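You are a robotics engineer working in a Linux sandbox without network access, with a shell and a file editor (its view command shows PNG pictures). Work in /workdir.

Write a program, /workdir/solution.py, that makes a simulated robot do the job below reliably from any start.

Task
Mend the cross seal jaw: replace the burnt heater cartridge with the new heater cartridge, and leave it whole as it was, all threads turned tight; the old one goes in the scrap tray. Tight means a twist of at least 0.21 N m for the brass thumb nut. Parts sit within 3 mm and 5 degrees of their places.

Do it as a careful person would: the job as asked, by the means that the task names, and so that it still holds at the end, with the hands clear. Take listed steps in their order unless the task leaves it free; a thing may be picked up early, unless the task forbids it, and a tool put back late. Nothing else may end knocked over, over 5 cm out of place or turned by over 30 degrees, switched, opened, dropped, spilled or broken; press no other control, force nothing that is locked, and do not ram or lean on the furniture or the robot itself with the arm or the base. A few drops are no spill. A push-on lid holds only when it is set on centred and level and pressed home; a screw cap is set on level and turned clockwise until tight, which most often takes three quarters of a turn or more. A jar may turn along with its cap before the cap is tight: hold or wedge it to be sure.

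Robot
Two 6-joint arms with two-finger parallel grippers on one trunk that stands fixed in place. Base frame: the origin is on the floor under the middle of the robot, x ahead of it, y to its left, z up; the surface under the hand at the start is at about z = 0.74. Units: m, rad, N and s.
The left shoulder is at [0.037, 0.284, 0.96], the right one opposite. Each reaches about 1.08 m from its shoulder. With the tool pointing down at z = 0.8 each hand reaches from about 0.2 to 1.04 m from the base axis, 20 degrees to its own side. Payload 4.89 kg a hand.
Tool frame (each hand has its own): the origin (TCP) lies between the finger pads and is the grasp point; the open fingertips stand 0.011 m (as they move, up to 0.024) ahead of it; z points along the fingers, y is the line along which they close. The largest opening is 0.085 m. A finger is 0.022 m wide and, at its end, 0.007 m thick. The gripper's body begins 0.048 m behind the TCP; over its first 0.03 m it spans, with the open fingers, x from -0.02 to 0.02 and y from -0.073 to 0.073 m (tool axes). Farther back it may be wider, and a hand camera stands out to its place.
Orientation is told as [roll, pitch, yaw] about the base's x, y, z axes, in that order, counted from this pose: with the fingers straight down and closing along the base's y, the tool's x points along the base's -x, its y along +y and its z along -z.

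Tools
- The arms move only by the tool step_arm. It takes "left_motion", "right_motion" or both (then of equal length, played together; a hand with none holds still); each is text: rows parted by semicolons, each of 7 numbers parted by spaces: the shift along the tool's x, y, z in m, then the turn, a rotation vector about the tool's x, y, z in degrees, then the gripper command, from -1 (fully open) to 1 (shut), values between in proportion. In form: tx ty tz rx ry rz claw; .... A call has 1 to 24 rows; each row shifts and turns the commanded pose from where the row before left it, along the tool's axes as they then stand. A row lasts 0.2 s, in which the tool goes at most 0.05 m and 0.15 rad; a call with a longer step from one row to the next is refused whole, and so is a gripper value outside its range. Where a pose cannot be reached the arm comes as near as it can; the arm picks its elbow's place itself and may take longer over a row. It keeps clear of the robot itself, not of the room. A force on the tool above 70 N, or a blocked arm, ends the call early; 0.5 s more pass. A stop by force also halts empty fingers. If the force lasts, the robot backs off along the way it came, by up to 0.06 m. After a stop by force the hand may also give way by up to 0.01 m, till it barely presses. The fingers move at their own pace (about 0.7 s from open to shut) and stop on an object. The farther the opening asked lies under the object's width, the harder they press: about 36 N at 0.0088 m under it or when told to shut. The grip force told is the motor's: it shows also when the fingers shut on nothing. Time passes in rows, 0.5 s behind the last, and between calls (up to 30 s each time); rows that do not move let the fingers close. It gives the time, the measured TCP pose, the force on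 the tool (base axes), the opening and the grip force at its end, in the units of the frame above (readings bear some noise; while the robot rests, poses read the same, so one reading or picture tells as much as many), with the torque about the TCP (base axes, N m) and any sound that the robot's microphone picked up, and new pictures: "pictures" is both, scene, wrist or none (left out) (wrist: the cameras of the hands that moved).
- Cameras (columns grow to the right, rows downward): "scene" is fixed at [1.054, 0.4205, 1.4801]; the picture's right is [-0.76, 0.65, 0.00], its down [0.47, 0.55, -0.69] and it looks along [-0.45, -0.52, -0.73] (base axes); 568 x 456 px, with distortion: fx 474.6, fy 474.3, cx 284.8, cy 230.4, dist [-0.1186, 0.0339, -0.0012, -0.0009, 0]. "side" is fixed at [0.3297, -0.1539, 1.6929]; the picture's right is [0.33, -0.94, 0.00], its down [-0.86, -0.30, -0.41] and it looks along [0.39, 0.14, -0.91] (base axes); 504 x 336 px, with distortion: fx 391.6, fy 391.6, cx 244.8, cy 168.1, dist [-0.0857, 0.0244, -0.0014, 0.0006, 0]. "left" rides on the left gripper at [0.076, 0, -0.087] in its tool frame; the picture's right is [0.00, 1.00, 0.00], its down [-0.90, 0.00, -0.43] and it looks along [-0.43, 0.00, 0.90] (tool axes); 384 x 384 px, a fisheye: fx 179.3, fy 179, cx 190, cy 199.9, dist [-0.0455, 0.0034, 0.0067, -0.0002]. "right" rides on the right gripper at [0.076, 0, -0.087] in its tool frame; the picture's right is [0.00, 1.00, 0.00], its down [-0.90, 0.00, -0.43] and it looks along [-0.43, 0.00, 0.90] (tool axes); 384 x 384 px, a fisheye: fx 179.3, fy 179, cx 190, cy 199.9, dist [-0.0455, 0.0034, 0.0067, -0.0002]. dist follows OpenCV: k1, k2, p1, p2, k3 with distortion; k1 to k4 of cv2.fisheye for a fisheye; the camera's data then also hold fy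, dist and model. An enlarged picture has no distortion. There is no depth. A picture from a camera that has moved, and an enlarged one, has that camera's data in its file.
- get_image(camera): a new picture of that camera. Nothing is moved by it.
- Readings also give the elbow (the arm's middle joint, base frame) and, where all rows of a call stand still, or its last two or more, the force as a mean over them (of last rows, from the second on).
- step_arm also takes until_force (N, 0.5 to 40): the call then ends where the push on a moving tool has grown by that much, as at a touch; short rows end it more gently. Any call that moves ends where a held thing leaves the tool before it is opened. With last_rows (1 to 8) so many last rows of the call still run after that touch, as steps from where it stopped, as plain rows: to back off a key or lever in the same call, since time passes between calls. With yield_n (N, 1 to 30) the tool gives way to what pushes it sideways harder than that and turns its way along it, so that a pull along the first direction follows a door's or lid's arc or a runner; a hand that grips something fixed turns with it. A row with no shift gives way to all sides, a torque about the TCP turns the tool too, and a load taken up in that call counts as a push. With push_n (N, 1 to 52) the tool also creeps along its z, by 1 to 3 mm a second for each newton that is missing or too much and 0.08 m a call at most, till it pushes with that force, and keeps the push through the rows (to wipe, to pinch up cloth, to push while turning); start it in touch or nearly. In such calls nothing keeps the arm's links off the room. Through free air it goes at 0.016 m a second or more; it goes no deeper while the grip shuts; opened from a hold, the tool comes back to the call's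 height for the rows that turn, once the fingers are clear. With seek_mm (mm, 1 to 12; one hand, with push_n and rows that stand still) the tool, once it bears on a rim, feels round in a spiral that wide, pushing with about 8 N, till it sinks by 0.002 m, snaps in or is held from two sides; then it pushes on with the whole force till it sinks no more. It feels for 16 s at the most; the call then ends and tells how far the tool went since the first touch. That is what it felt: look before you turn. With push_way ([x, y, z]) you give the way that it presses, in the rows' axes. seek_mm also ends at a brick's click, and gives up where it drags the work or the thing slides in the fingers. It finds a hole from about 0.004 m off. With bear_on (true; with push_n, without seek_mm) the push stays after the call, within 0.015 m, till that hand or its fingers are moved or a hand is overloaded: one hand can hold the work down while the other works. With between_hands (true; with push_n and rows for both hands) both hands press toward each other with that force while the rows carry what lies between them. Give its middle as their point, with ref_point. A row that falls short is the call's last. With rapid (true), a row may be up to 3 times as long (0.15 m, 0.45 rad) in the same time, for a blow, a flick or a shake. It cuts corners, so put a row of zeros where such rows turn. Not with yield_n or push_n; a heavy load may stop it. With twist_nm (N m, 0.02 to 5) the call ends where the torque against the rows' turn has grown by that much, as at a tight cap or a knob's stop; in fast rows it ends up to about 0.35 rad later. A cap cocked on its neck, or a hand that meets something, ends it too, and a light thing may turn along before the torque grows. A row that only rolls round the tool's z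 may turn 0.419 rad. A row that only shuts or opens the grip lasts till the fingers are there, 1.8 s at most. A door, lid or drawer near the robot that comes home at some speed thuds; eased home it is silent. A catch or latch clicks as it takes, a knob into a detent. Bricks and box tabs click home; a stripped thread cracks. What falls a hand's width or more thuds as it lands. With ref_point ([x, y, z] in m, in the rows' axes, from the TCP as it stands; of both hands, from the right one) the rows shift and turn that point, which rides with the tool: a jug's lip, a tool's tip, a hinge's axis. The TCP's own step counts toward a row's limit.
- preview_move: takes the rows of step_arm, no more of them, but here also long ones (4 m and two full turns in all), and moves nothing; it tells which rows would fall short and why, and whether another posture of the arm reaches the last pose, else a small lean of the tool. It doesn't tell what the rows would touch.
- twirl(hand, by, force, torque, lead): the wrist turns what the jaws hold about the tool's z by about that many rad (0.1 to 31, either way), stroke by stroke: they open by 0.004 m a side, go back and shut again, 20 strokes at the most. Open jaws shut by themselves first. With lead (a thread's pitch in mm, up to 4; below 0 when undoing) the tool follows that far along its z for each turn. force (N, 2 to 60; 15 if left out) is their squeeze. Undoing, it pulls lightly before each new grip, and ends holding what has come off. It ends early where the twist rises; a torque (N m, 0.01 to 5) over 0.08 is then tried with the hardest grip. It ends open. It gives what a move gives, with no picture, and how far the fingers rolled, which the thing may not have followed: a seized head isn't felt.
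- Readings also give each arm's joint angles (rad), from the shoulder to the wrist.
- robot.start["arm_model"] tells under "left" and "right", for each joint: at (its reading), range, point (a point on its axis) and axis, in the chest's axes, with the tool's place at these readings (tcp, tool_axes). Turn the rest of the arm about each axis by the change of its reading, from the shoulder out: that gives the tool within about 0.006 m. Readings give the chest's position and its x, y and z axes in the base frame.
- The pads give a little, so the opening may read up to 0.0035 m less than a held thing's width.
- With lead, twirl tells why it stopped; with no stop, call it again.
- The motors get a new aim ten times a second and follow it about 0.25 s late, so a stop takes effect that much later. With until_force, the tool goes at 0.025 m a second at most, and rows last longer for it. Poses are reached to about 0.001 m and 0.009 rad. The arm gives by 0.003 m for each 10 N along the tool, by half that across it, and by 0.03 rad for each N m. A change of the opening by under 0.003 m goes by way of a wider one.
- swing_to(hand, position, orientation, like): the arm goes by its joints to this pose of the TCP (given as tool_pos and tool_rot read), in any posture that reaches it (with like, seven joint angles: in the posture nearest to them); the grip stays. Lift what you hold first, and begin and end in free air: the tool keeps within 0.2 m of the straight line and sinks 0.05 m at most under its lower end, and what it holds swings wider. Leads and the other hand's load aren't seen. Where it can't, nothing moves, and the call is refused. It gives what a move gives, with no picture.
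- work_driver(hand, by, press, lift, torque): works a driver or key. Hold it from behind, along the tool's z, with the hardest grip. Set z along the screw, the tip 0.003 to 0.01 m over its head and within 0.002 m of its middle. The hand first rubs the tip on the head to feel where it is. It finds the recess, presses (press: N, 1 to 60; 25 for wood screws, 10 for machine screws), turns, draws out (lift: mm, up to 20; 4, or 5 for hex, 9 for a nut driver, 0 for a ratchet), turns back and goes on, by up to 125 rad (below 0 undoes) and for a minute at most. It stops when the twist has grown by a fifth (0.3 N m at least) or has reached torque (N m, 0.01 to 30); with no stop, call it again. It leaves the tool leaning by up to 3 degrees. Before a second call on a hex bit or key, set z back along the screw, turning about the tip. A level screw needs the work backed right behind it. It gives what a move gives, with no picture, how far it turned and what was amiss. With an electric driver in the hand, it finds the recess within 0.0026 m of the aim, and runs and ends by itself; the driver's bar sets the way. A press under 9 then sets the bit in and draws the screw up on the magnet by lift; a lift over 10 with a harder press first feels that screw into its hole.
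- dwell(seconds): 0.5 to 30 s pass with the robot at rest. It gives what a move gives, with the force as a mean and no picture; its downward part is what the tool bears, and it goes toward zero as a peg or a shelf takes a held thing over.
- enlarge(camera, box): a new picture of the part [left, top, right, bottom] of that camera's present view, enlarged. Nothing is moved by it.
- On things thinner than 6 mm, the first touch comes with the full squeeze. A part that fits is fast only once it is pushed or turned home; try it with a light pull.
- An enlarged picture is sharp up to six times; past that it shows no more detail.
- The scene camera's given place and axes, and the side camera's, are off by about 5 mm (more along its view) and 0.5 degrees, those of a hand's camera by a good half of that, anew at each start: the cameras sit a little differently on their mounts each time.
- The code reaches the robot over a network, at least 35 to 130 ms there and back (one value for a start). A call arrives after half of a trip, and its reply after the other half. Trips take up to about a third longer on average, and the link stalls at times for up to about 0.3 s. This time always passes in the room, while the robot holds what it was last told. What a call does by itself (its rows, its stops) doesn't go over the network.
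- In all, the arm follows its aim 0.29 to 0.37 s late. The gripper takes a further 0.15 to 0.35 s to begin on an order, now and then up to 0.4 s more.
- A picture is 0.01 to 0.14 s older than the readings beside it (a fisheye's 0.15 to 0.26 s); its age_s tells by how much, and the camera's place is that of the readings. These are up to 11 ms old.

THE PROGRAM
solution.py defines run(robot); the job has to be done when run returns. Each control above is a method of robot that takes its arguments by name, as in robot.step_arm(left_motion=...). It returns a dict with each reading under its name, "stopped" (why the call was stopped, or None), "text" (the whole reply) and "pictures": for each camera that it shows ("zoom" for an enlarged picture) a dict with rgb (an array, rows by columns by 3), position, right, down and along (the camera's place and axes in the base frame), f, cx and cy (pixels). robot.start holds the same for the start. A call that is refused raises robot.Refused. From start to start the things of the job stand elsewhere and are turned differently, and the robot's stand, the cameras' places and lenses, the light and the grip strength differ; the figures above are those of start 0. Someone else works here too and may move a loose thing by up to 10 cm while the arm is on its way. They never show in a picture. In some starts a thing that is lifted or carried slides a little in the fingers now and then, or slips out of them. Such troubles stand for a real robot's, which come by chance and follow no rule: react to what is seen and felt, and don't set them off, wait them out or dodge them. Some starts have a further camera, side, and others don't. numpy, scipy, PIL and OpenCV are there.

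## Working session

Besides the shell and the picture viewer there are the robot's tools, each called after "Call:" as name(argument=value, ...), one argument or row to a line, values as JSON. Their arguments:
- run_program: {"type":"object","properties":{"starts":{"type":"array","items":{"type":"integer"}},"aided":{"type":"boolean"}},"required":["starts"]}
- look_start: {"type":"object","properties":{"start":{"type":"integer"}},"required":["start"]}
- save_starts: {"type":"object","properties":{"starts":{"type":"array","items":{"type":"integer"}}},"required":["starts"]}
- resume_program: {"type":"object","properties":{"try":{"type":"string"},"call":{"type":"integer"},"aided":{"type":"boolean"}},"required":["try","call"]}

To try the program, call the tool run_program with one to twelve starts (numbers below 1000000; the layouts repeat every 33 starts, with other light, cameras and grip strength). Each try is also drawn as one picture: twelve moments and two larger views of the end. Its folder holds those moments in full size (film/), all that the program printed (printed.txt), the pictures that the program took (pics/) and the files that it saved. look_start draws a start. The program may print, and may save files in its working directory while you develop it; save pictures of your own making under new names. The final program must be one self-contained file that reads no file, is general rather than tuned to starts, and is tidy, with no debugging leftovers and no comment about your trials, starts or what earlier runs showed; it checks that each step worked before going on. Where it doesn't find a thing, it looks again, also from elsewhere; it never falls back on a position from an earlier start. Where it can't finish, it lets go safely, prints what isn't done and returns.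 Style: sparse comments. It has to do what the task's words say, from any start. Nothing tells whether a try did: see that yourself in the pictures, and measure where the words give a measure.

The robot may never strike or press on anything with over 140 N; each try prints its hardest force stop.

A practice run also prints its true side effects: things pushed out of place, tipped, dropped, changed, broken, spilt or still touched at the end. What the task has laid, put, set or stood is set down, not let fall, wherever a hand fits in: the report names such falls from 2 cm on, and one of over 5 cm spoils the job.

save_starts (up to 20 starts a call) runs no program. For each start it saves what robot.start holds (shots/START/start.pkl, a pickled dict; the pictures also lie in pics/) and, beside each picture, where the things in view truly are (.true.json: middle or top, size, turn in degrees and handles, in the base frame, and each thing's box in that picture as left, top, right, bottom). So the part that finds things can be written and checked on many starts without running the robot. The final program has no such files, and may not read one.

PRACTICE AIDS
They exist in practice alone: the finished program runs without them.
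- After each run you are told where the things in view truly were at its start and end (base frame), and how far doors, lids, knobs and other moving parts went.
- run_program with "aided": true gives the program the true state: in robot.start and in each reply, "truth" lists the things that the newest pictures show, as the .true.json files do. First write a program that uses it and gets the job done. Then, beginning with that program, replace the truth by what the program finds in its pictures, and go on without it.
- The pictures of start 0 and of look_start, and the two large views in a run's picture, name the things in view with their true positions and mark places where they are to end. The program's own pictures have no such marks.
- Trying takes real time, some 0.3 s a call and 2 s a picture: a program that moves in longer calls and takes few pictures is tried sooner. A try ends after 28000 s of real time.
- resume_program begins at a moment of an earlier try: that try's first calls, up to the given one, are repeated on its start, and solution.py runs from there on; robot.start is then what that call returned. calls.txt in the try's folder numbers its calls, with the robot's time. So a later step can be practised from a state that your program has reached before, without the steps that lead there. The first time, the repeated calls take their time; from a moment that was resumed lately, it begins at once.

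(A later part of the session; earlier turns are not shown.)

Call:
run_program(
  starts=[2084,2085,2086,2087,2088,2089,2090,2091,2092,2093,2094,2095],
  aided=false,
)

```text
start 2084: the program ran to its end; ended at 810 s after 463 calls; force stops 0; side effects: none; picture: runs/056_start2084/film.png
truly, at the start (base frame, m): spare jaw block middle [0.708, 0.211, 0.78], turned -45.0 degrees; new heater cartridge middle [0.707, 0.447, 0.746], turned 142.0 degrees; ribbed crimp bar middle [0.708, 0.211, 0.784], turned -45.0 degrees; ceramic bush middle [0.66, 0.259, 0.798], turned -45.0 degrees; ceramic bush middle [0.756, 0.162, 0.798], turned -45.0 degrees; brass thumb nut middle [0.66, 0.259, 0.814], turned -45.0 degrees; brass thumb nut middle [0.756, 0.162, 0.814], turned -45.0 degrees; scrap tray top [0.706, -0.039, 0.744], turned 179.0 degrees; scrap tray middle [0.706, -0.039, 0.756], turned 179.0 degrees
truly, at the end (base frame, m): spare jaw block middle [0.708, 0.211, 0.78], turned -45.0 degrees; new heater cartridge middle [0.708, 0.209, 0.778], turned 135.0 degrees; ribbed crimp bar middle [0.707, 0.21, 0.784], turned -45.0 degrees; ceramic bush middle [0.659, 0.259, 0.798], turned -62.0 degrees; ceramic bush middle [0.755, 0.162, 0.798], turned -45.0 degrees; brass thumb nut middle [0.66, 0.259, 0.814], turned 135.0 degrees; brass thumb nut middle [0.755, 0.162, 0.814], turned 134.0 degrees; burnt heater cartridge middle [0.704, -0.048, 0.75], turned -2.0 degrees; scrap tray top [0.706, -0.043, 0.744], turned 179.0 degrees
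Done: the new cartridge is in, both nuts are tight, the burnt one is in the scrap tray.

start 2085: the program ran to its end; ended at 846 s after 480 calls; force stops 0; side effects: none; picture: runs/056_start2085/film.png
truly, at the start (base frame, m): spare jaw block middle [0.765, 0.068, 0.78], turned -111.0 degrees; new heater cartridge middle [0.847, 0.354, 0.746], turned 88.0 degrees; ribbed crimp bar middle [0.765, 0.068, 0.784], turned -111.0 degrees; ceramic bush middle [0.789, 0.131, 0.798], turned -111.0 degrees; ceramic bush middle [0.741, 0.004, 0.798], turned -111.0 degrees; brass thumb nut middle [0.789, 0.131, 0.814], turned -111.0 degrees; brass thumb nut middle [0.741, 0.004, 0.814], turned -111.0 degrees; scrap tray top [0.745, -0.2, 0.744], turned -90.0 degrees; scrap tray middle [0.745, -0.2, 0.756], turned -90.0 degrees
truly, at the end (base frame, m): spare jaw block middle [0.765, 0.068, 0.78], turned -111.0 degrees; new heater cartridge middle [0.764, 0.067, 0.779], turned 68.0 degrees; ribbed crimp bar middle [0.764, 0.068, 0.784], turned -111.0 degrees; ceramic bush middle [0.789, 0.132, 0.798], turned -111.0 degrees; ceramic bush middle [0.74, 0.004, 0.798], turned -111.0 degrees; brass thumb nut middle [0.789, 0.131, 0.814], turned 70.0 degrees; brass thumb nut middle [0.74, 0.005, 0.814], turned 72.0 degrees; burnt heater cartridge middle [0.747, -0.203, 0.75], turned -90.0 degrees; scrap tray top [0.745, -0.2, 0.744], turned -90.0 degrees; scrap tray middle [0.745, -0.2, 0.756], turned -90.0 degrees
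Done: the new cartridge is in, both nuts are tight, the burnt one is in the scrap tray.

start 2086: the program ran to its end; ended at 863 s after 470 calls; force stops 0; side effects: none; picture: runs/056_start2086/film.png
truly, at the start (base frame, m): spare jaw block middle [0.876, 0.131, 0.78], turned -84.0 degrees; new heater cartridge middle [0.74, 0.071, 0.746], turned 77.0 degrees; ribbed crimp bar middle [0.876, 0.131, 0.784], turned -84.0 degrees; ceramic bush middle [0.868, 0.199, 0.798], turned -84.0 degrees; ceramic bush middle [0.884, 0.064, 0.798], turned -84.0 degrees; brass thumb nut middle [0.868, 0.199, 0.814], turned -84.0 degrees; brass thumb nut middle [0.884, 0.064, 0.814], turned -84.0 degrees; scrap tray top [0.845, -0.2, 0.744], turned -90.0 degrees
truly, at the end (base frame, m): spare jaw block middle [0.876, 0.131, 0.78], turned -84.0 degrees; new heater cartridge middle [0.875, 0.132, 0.779], turned -84.0 degrees; ribbed crimp bar middle [0.876, 0.132, 0.784], turned -84.0 degrees; ceramic bush middle [0.868, 0.198, 0.798], turned -84.0 degrees; ceramic bush middle [0.884, 0.064, 0.798], turned -84.0 degrees; brass thumb nut middle [0.868, 0.199, 0.814], turned 93.0 degrees; brass thumb nut middle [0.883, 0.064, 0.814], turned 97.0 degrees; burnt heater cartridge middle [0.847, -0.202, 0.75], turned 90.0 degrees; scrap tray top [0.845, -0.2, 0.744], turned -90.0 degrees
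Done: the new cartridge is in, both nuts are tight, the burnt one is in the scrap tray.

start 2087: the program ran to its end; ended at 877 s after 492 calls; force stops 0; side effects: none; picture: runs/056_start2087/film.png
truly, at the start (base frame, m): spare jaw block middle [0.633, 0.138, 0.78], turned -74.0 degrees; new heater cartridge middle [0.761, 0.178, 0.746], turned -93.0 degrees; ribbed crimp bar middle [0.633, 0.138, 0.784], turned -74.0 degrees; ceramic bush middle [0.614, 0.203, 0.798], turned -74.0 degrees; ceramic bush middle [0.651, 0.072, 0.798], turned -74.0 degrees; brass thumb nut middle [0.614, 0.203, 0.814], turned -74.0 degrees; brass thumb nut middle [0.651, 0.072, 0.814], turned -74.0 degrees; scrap tray top [0.745, -0.2, 0.744], turned -90.0 degrees; scrap tray middle [0.745, -0.2, 0.756], turned -90.0 degrees
truly, at the end (base frame, m): spare jaw block middle [0.632, 0.138, 0.78], turned -74.0 degrees; new heater cartridge middle [0.633, 0.137, 0.779], turned 106.0 degrees; ribbed crimp bar middle [0.632, 0.137, 0.784], turned -74.0 degrees; ceramic bush middle [0.614, 0.203, 0.798], turned -74.0 degrees; ceramic bush middle [0.65, 0.073, 0.798], turned -148.0 degrees; brass thumb nut middle [0.614, 0.203, 0.814], turned 105.0 degrees; brass thumb nut middle [0.651, 0.072, 0.814], turned 104.0 degrees; burnt heater cartridge middle [0.748, -0.203, 0.75], turned 90.0 degrees; scrap tray top [0.745, -0.2, 0.744], turned -90.0 degrees; scrap tray middle [0.745, -0.2, 0.756], turned -90.0 degrees
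the fingers missed the ceramic bush; trying again
Done: the new cartridge is in, both nuts are tight, the burnt one is in the scrap tray.

start 2088: the program ran to its end; ended at 940 s after 521 calls; force stops 0; side effects: none; picture: runs/056_start2088/film.png
truly, at the start (base frame, m): spare jaw block middle [0.808, 0.164, 0.78], turned -76.0 degrees; new heater cartridge middle [0.87, 0.401, 0.746], turned -29.0 degrees; ribbed crimp bar middle [0.808, 0.164, 0.784], turned -76.0 degrees; ceramic bush middle [0.791, 0.23, 0.798], turned -76.0 degrees; ceramic bush middle [0.824, 0.098, 0.798], turned -76.0 degrees; brass thumb nut middle [0.791, 0.23, 0.814], turned -76.0 degrees; brass thumb nut middle [0.824, 0.098, 0.814], turned -76.0 degrees; scrap tray top [0.845, -0.2, 0.744], turned -90.0 degrees; scrap tray middle [0.845, -0.2, 0.756], turned -90.0 degrees
truly, at the end (base frame, m): spare jaw block middle [0.808, 0.164, 0.78], turned -76.0 degrees; new heater cartridge middle [0.807, 0.163, 0.779], turned -76.0 degrees; ribbed crimp bar middle [0.808, 0.164, 0.784], turned -76.0 degrees; ceramic bush middle [0.791, 0.23, 0.798], turned -76.0 degrees; ceramic bush middle [0.824, 0.097, 0.798], turned -76.0 degrees; brass thumb nut middle [0.791, 0.23, 0.814], turned 105.0 degrees; brass thumb nut middle [0.824, 0.098, 0.814], turned 103.0 degrees; burnt heater cartridge middle [0.847, -0.203, 0.75], turned 90.0 degrees; scrap tray top [0.845, -0.2, 0.744], turned -90.0 degrees
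Done: the new cartridge is in, both nuts are tight, the burnt one is in the scrap tray.

start 2089: the program ran to its end; ended at 784 s after 469 calls; force stops 0; side effects: none; picture: runs/056_start2089/film.png
truly, at the start (base frame, m): spare jaw block middle [0.711, 0.092, 0.78], turned -96.0 degrees; new heater cartridge middle [0.832, 0.206, 0.746], turned 44.0 degrees; ribbed crimp bar middle [0.711, 0.092, 0.784], turned -96.0 degrees; ceramic bush middle [0.718, 0.159, 0.798], turned -96.0 degrees; ceramic bush middle [0.704, 0.024, 0.798], turned -96.0 degrees; brass thumb nut middle [0.718, 0.159, 0.814], turned -96.0 degrees; brass thumb nut middle [0.704, 0.024, 0.814], turned -96.0 degrees; scrap tray top [0.845, -0.2, 0.744], turned -90.0 degrees
truly, at the end (base frame, m): spare jaw block middle [0.711, 0.092, 0.78], turned -96.0 degrees; new heater cartridge middle [0.711, 0.093, 0.779], turned 84.0 degrees; ribbed crimp bar middle [0.71, 0.091, 0.784], turned -96.0 degrees; ceramic bush middle [0.718, 0.159, 0.798], turned -96.0 degrees; ceramic bush middle [0.703, 0.024, 0.798], turned -95.0 degrees; brass thumb nut middle [0.718, 0.159, 0.814], turned 85.0 degrees; brass thumb nut middle [0.704, 0.024, 0.814], turned 85.0 degrees; burnt heater cartridge middle [0.853, -0.204, 0.75], turned -90.0 degrees; scrap tray top [0.851, -0.2, 0.744], turned -90.0 degrees
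Done: the new cartridge is in, both nuts are tight, the burnt one is in the scrap tray.

start 2090: the program ran to its end; ended at 841 s after 475 calls; force stops 0; side effects: none; picture: runs/056_start2090/film.png
truly, at the start (base frame, m): spare jaw block middle [0.793, 0.077, 0.78], turned -73.0 degrees; new heater cartridge middle [0.637, 0.045, 0.746], turned -143.0 degrees; ribbed crimp bar middle [0.793, 0.077, 0.784], turned -73.0 degrees; ceramic bush middle [0.772, 0.142, 0.798], turned -73.0 degrees; ceramic bush middle [0.813, 0.013, 0.798], turned -73.0 degrees; brass thumb nut middle [0.772, 0.142, 0.814], turned -73.0 degrees; brass thumb nut middle [0.813, 0.013, 0.814], turned -73.0 degrees; scrap tray top [0.745, -0.2, 0.744], turned -90.0 degrees; scrap tray middle [0.745, -0.2, 0.756], turned -90.0 degrees
truly, at the end (base frame, m): spare jaw block middle [0.793, 0.077, 0.78], turned -73.0 degrees; new heater cartridge middle [0.793, 0.077, 0.779], turned 108.0 degrees; ribbed crimp bar middle [0.794, 0.077, 0.784], turned -73.0 degrees; ceramic bush middle [0.773, 0.143, 0.798], turned -73.0 degrees; ceramic bush middle [0.812, 0.013, 0.798], turned -72.0 degrees; brass thumb nut middle [0.772, 0.142, 0.814], turned 107.0 degrees; brass thumb nut middle [0.813, 0.013, 0.814], turned 109.0 degrees; burnt heater cartridge middle [0.725, -0.203, 0.751], turned 90.0 degrees; scrap tray top [0.74, -0.2, 0.744], turned -90.0 degrees; scrap tray middle [0.74, -0.2, 0.756], turned -90.0 degrees
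Done: the new cartridge is in, both nuts are tight, the burnt one is in the scrap tray.

start 2091: the program ran to its end; ended at 824 s after 469 calls; force stops 0; side effects: none; picture: runs/056_start2091/film.png
truly, at the start (base frame, m): spare jaw block middle [0.603, 0.077, 0.78], turned -65.0 degrees; new heater cartridge middle [0.846, 0.16, 0.746], turned 127.0 degrees; ribbed crimp bar middle [0.603, 0.077, 0.784], turned -65.0 degrees; ceramic bush middle [0.574, 0.138, 0.798], turned -65.0 degrees; ceramic bush middle [0.632, 0.015, 0.798], turned -65.0 degrees; brass thumb nut middle [0.574, 0.138, 0.814], turned -65.0 degrees; brass thumb nut middle [0.632, 0.015, 0.814], turned -65.0 degrees; scrap tray top [0.825, -0.02, 0.744], turned 133.0 degrees; scrap tray middle [0.825, -0.02, 0.756], turned 133.0 degrees
truly, at the end (base frame, m): spare jaw block middle [0.603, 0.077, 0.78], turned -65.0 degrees; new heater cartridge middle [0.603, 0.077, 0.779], turned 115.0 degrees; ribbed crimp bar middle [0.603, 0.077, 0.784], turned -65.0 degrees; ceramic bush middle [0.574, 0.139, 0.798], turned -65.0 degrees; ceramic bush middle [0.631, 0.015, 0.798], turned -43.0 degrees; brass thumb nut middle [0.574, 0.138, 0.814], turned 117.0 degrees; brass thumb nut middle [0.632, 0.015, 0.814], turned 117.0 degrees; burnt heater cartridge middle [0.823, -0.018, 0.75], turned -48.0 degrees; scrap tray top [0.825, -0.02, 0.744], turned 133.0 degrees
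Done: the new cartridge is in, both nuts are tight, the burnt one is in the scrap tray.

start 2092: the program ran to its end; ended at 886 s after 540 calls; force stops 0; side effects: none; picture: runs/056_start2092/film.png
truly, at the start (base frame, m): spare jaw block middle [0.743, -0.024, 0.78], turned -56.0 degrees; new heater cartridge middle [0.865, 0.228, 0.746], turned -69.0 degrees; ribbed crimp bar middle [0.743, -0.024, 0.784], turned -56.0 degrees; ceramic bush middle [0.705, 0.033, 0.798], turned -56.0 degrees; ceramic bush middle [0.781, -0.08, 0.798], turned -56.0 degrees; brass thumb nut middle [0.705, 0.033, 0.814], turned -56.0 degrees; brass thumb nut middle [0.781, -0.08, 0.814], turned -56.0 degrees; scrap tray top [0.845, -0.25, 0.744], turned -90.0 degrees; scrap tray middle [0.845, -0.25, 0.756], turned -90.0 degrees
truly, at the end (base frame, m): spare jaw block middle [0.743, -0.024, 0.78], turned -56.0 degrees; new heater cartridge middle [0.743, -0.024, 0.779], turned -57.0 degrees; ribbed crimp bar middle [0.743, -0.024, 0.784], turned -56.0 degrees; ceramic bush middle [0.705, 0.033, 0.798], turned -56.0 degrees; ceramic bush middle [0.78, -0.08, 0.798], turned -56.0 degrees; brass thumb nut middle [0.705, 0.033, 0.814], turned 133.0 degrees; brass thumb nut middle [0.781, -0.08, 0.814], turned 128.0 degrees; burnt heater cartridge middle [0.847, -0.25, 0.75], turned -88.0 degrees; scrap tray top [0.845, -0.25, 0.744], turned -90.0 degrees
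Done: the new cartridge is in, both nuts are tight, the burnt one is in the scrap tray.

start 2093: the program ran to its end; ended at 861 s after 527 calls; force stops 0; side effects: none; picture: runs/056_start2093/film.png
truly, at the start (base frame, m): spare jaw block middle [0.854, 0.064, 0.78], turned -90.0 degrees; new heater cartridge middle [0.77, 0.116, 0.746], turned -87.0 degrees; ribbed crimp bar middle [0.854, 0.064, 0.784], turned -90.0 degrees; ceramic bush middle [0.854, 0.132, 0.798], turned -90.0 degrees; ceramic bush middle [0.855, -0.004, 0.798], turned -90.0 degrees; brass thumb nut middle [0.854, 0.132, 0.814], turned -90.0 degrees; brass thumb nut middle [0.855, -0.004, 0.814], turned -90.0 degrees; scrap tray top [0.845, -0.2, 0.744], turned -90.0 degrees; scrap tray middle [0.845, -0.2, 0.756], turned -90.0 degrees
truly, at the end (base frame, m): spare jaw block middle [0.85, 0.07, 0.78], turned -90.0 degrees; new heater cartridge middle [0.85, 0.069, 0.779], turned 90.0 degrees; ribbed crimp bar middle [0.851, 0.07, 0.784], turned -90.0 degrees; ceramic bush middle [0.849, 0.137, 0.798], turned -90.0 degrees; ceramic bush middle [0.851, 0.001, 0.798], turned -90.0 degrees; brass thumb nut middle [0.85, 0.138, 0.814], turned 88.0 degrees; brass thumb nut middle [0.85, 0.002, 0.814], turned 90.0 degrees; burnt heater cartridge middle [0.846, -0.202, 0.75], turned -90.0 degrees; scrap tray top [0.845, -0.2, 0.744], turned -90.0 degrees
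Done: the new cartridge is in, both nuts are tight, the burnt one is in the scrap tray.

start 2094: the program ran to its end; ended at 797 s after 466 calls; force stops 0; side effects: none; picture: runs/056_start2094/film.png
truly, at the start (base frame, m): spare jaw block middle [0.823, 0.143, 0.78], turned -90.0 degrees; new heater cartridge middle [0.937, 0.217, 0.746], turned -101.0 degrees; ribbed crimp bar middle [0.823, 0.143, 0.784], turned -90.0 degrees; ceramic bush middle [0.823, 0.211, 0.798], turned -90.0 degrees; ceramic bush middle [0.823, 0.075, 0.798], turned -90.0 degrees; brass thumb nut middle [0.823, 0.211, 0.814], turned -90.0 degrees; brass thumb nut middle [0.823, 0.075, 0.814], turned -90.0 degrees; scrap tray top [0.895, -0.2, 0.744], turned -90.0 degrees; scrap tray middle [0.895, -0.2, 0.756], turned -90.0 degrees
truly, at the end (base frame, m): spare jaw block middle [0.823, 0.143, 0.78], turned -90.0 degrees; new heater cartridge middle [0.824, 0.143, 0.779], turned -90.0 degrees; ribbed crimp bar middle [0.824, 0.143, 0.784], turned -90.0 degrees; ceramic bush middle [0.824, 0.211, 0.798], turned -90.0 degrees; ceramic bush middle [0.823, 0.076, 0.798], turned -90.0 degrees; brass thumb nut middle [0.824, 0.211, 0.814], turned 91.0 degrees; brass thumb nut middle [0.823, 0.075, 0.814], turned 93.0 degrees; burnt heater cartridge middle [0.894, -0.202, 0.75], turned -90.0 degrees; scrap tray top [0.895, -0.2, 0.744], turned -90.0 degrees
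Done: the new cartridge is in, both nuts are tight, the burnt one is in the scrap tray.

start 2095: the program ran to its end; ended at 852 s after 490 calls; force stops 0; side effects: none; picture: runs/056_start2095/film.png
truly, at the start (base frame, m): spare jaw block middle [0.723, 0.235, 0.78], turned -65.0 degrees; new heater cartridge middle [0.903, 0.134, 0.746], turned 128.0 degrees; ribbed crimp bar middle [0.723, 0.235, 0.784], turned -65.0 degrees; ceramic bush middle [0.694, 0.296, 0.798], turned -65.0 degrees; ceramic bush middle [0.752, 0.173, 0.798], turned -65.0 degrees; brass thumb nut middle [0.694, 0.296, 0.814], turned -65.0 degrees; brass thumb nut middle [0.752, 0.173, 0.814], turned -65.0 degrees; scrap tray top [0.945, -0.2, 0.744], turned -90.0 degrees
truly, at the end (base frame, m): spare jaw block middle [0.723, 0.235, 0.78], turned -65.0 degrees; new heater cartridge middle [0.722, 0.235, 0.779], turned 115.0 degrees; ribbed crimp bar middle [0.723, 0.234, 0.784], turned -65.0 degrees; ceramic bush middle [0.694, 0.296, 0.798], turned -65.0 degrees; ceramic bush middle [0.751, 0.173, 0.798], turned -64.0 degrees; brass thumb nut middle [0.694, 0.296, 0.814], turned 117.0 degrees; brass thumb nut middle [0.752, 0.173, 0.814], turned 117.0 degrees; burnt heater cartridge middle [0.947, -0.201, 0.75], turned 90.0 degrees; scrap tray top [0.945, -0.2, 0.744], turned -90.0 degrees
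Done: the new cartridge is in, both nuts are tight, the burnt one is in the scrap tray.
```

```bash
cd /workdir; for d in runs/056_*; do echo -n "${d: -4}: twirls $(grep -c twirl $d/calls.txt), wide looks $(grep -c get_image $d/calls.txt); "; done; echo; cmp solution.py runs/056_start2095/solution.py && echo "installed == tested"; grep -n "^import\|^from\|#" solution.py; grep -c -i "truth\|open(\|imwrite\|debug\|pickle" solution.py
python3 - <<'EOF'
import cv2, glob, numpy as np
ims=[]
for d in sorted(glob.glob('/workdir/runs/056_*')):
    fs=sorted(glob.glob(d+'/film/*.png'))
    im=cv2.resize(cv2.imread(fs[11]),(400,320),interpolation=cv2.INTER_AREA); cv2.putText(im,d[-4:],(4,18),0,0.6,(0,255,255),2); ims.append(im)
cv2.imwrite('/workdir/view/ends056.png',np.vstack([np.hstack(ims[i:i+4]) for i in (0,4,8)]))
EOF
```

```text
2084: twirls 2, wide looks 4; 2085: twirls 2, wide looks 4; 2086: twirls 2, wide looks 4; 2087: twirls 2, wide looks 5; 2088: twirls 2, wide looks 5; 2089: twirls 2, wide looks 4; 2090: twirls 2, wide looks 4; 2091: twirls 2, wide looks 4; 2092: twirls 2, wide looks 4; 2093: twirls 2, wide looks 4; 2094: twirls 2, wide looks 4; 2095: twirls 2, wide looks 4; 
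installed == tested
5:from collections import namedtuple
6:from itertools import permutations
8:import cv2
9:import numpy as np
10:from scipy import ndimage
11:from scipy.spatial.transform import Rotation as Rot
27:TWISTS = (0.45, 0.45, 0.45, 0.35)  # N m; the last is for fingers that slip on the nut
83:# body is the convex shape seen in that colour, to within blur; grip is the TCP's height over the underside
117:# Seeing
172:        return np.clip(value, -0.2, 2.6 if colour == 'dark' else 1.2)  # black must stand out from shadow
212:            seen &= points[:, 2] > 0.015  # its glossy wall mirrors the table
319:# Moving
528:    # Finding
700:    # Taking and setting down
887:    # Righting a fallen part
942:    # Fitting
1013:    # The jaw itself
1052:    # The steps
0
```

View /workdir/view/ends056.png

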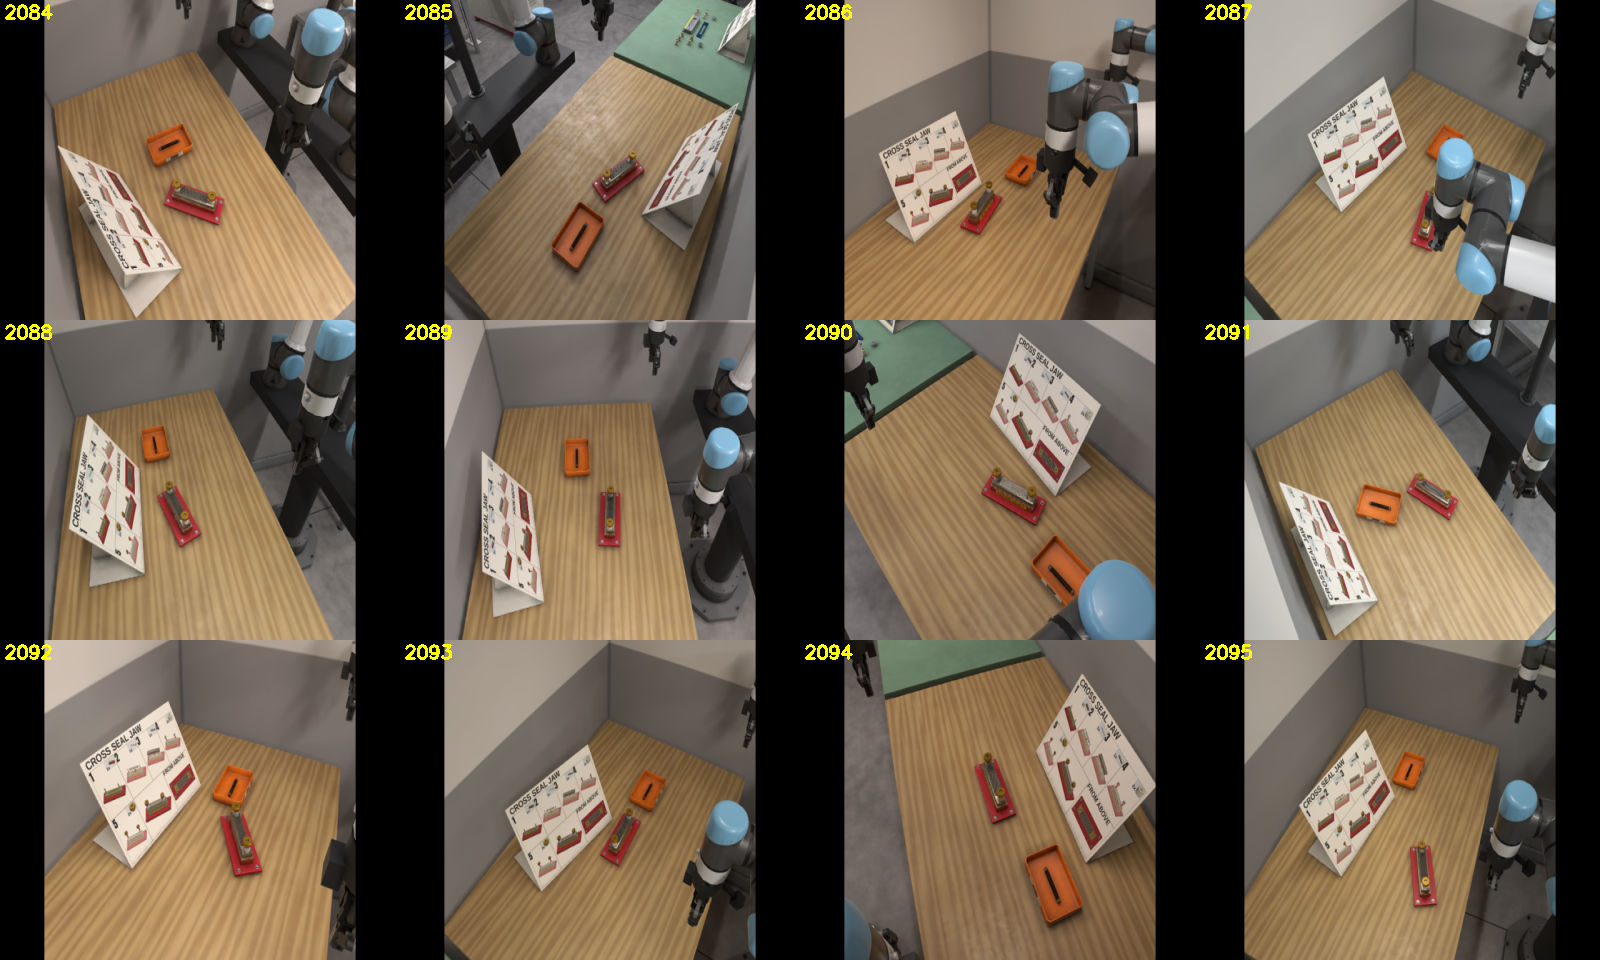

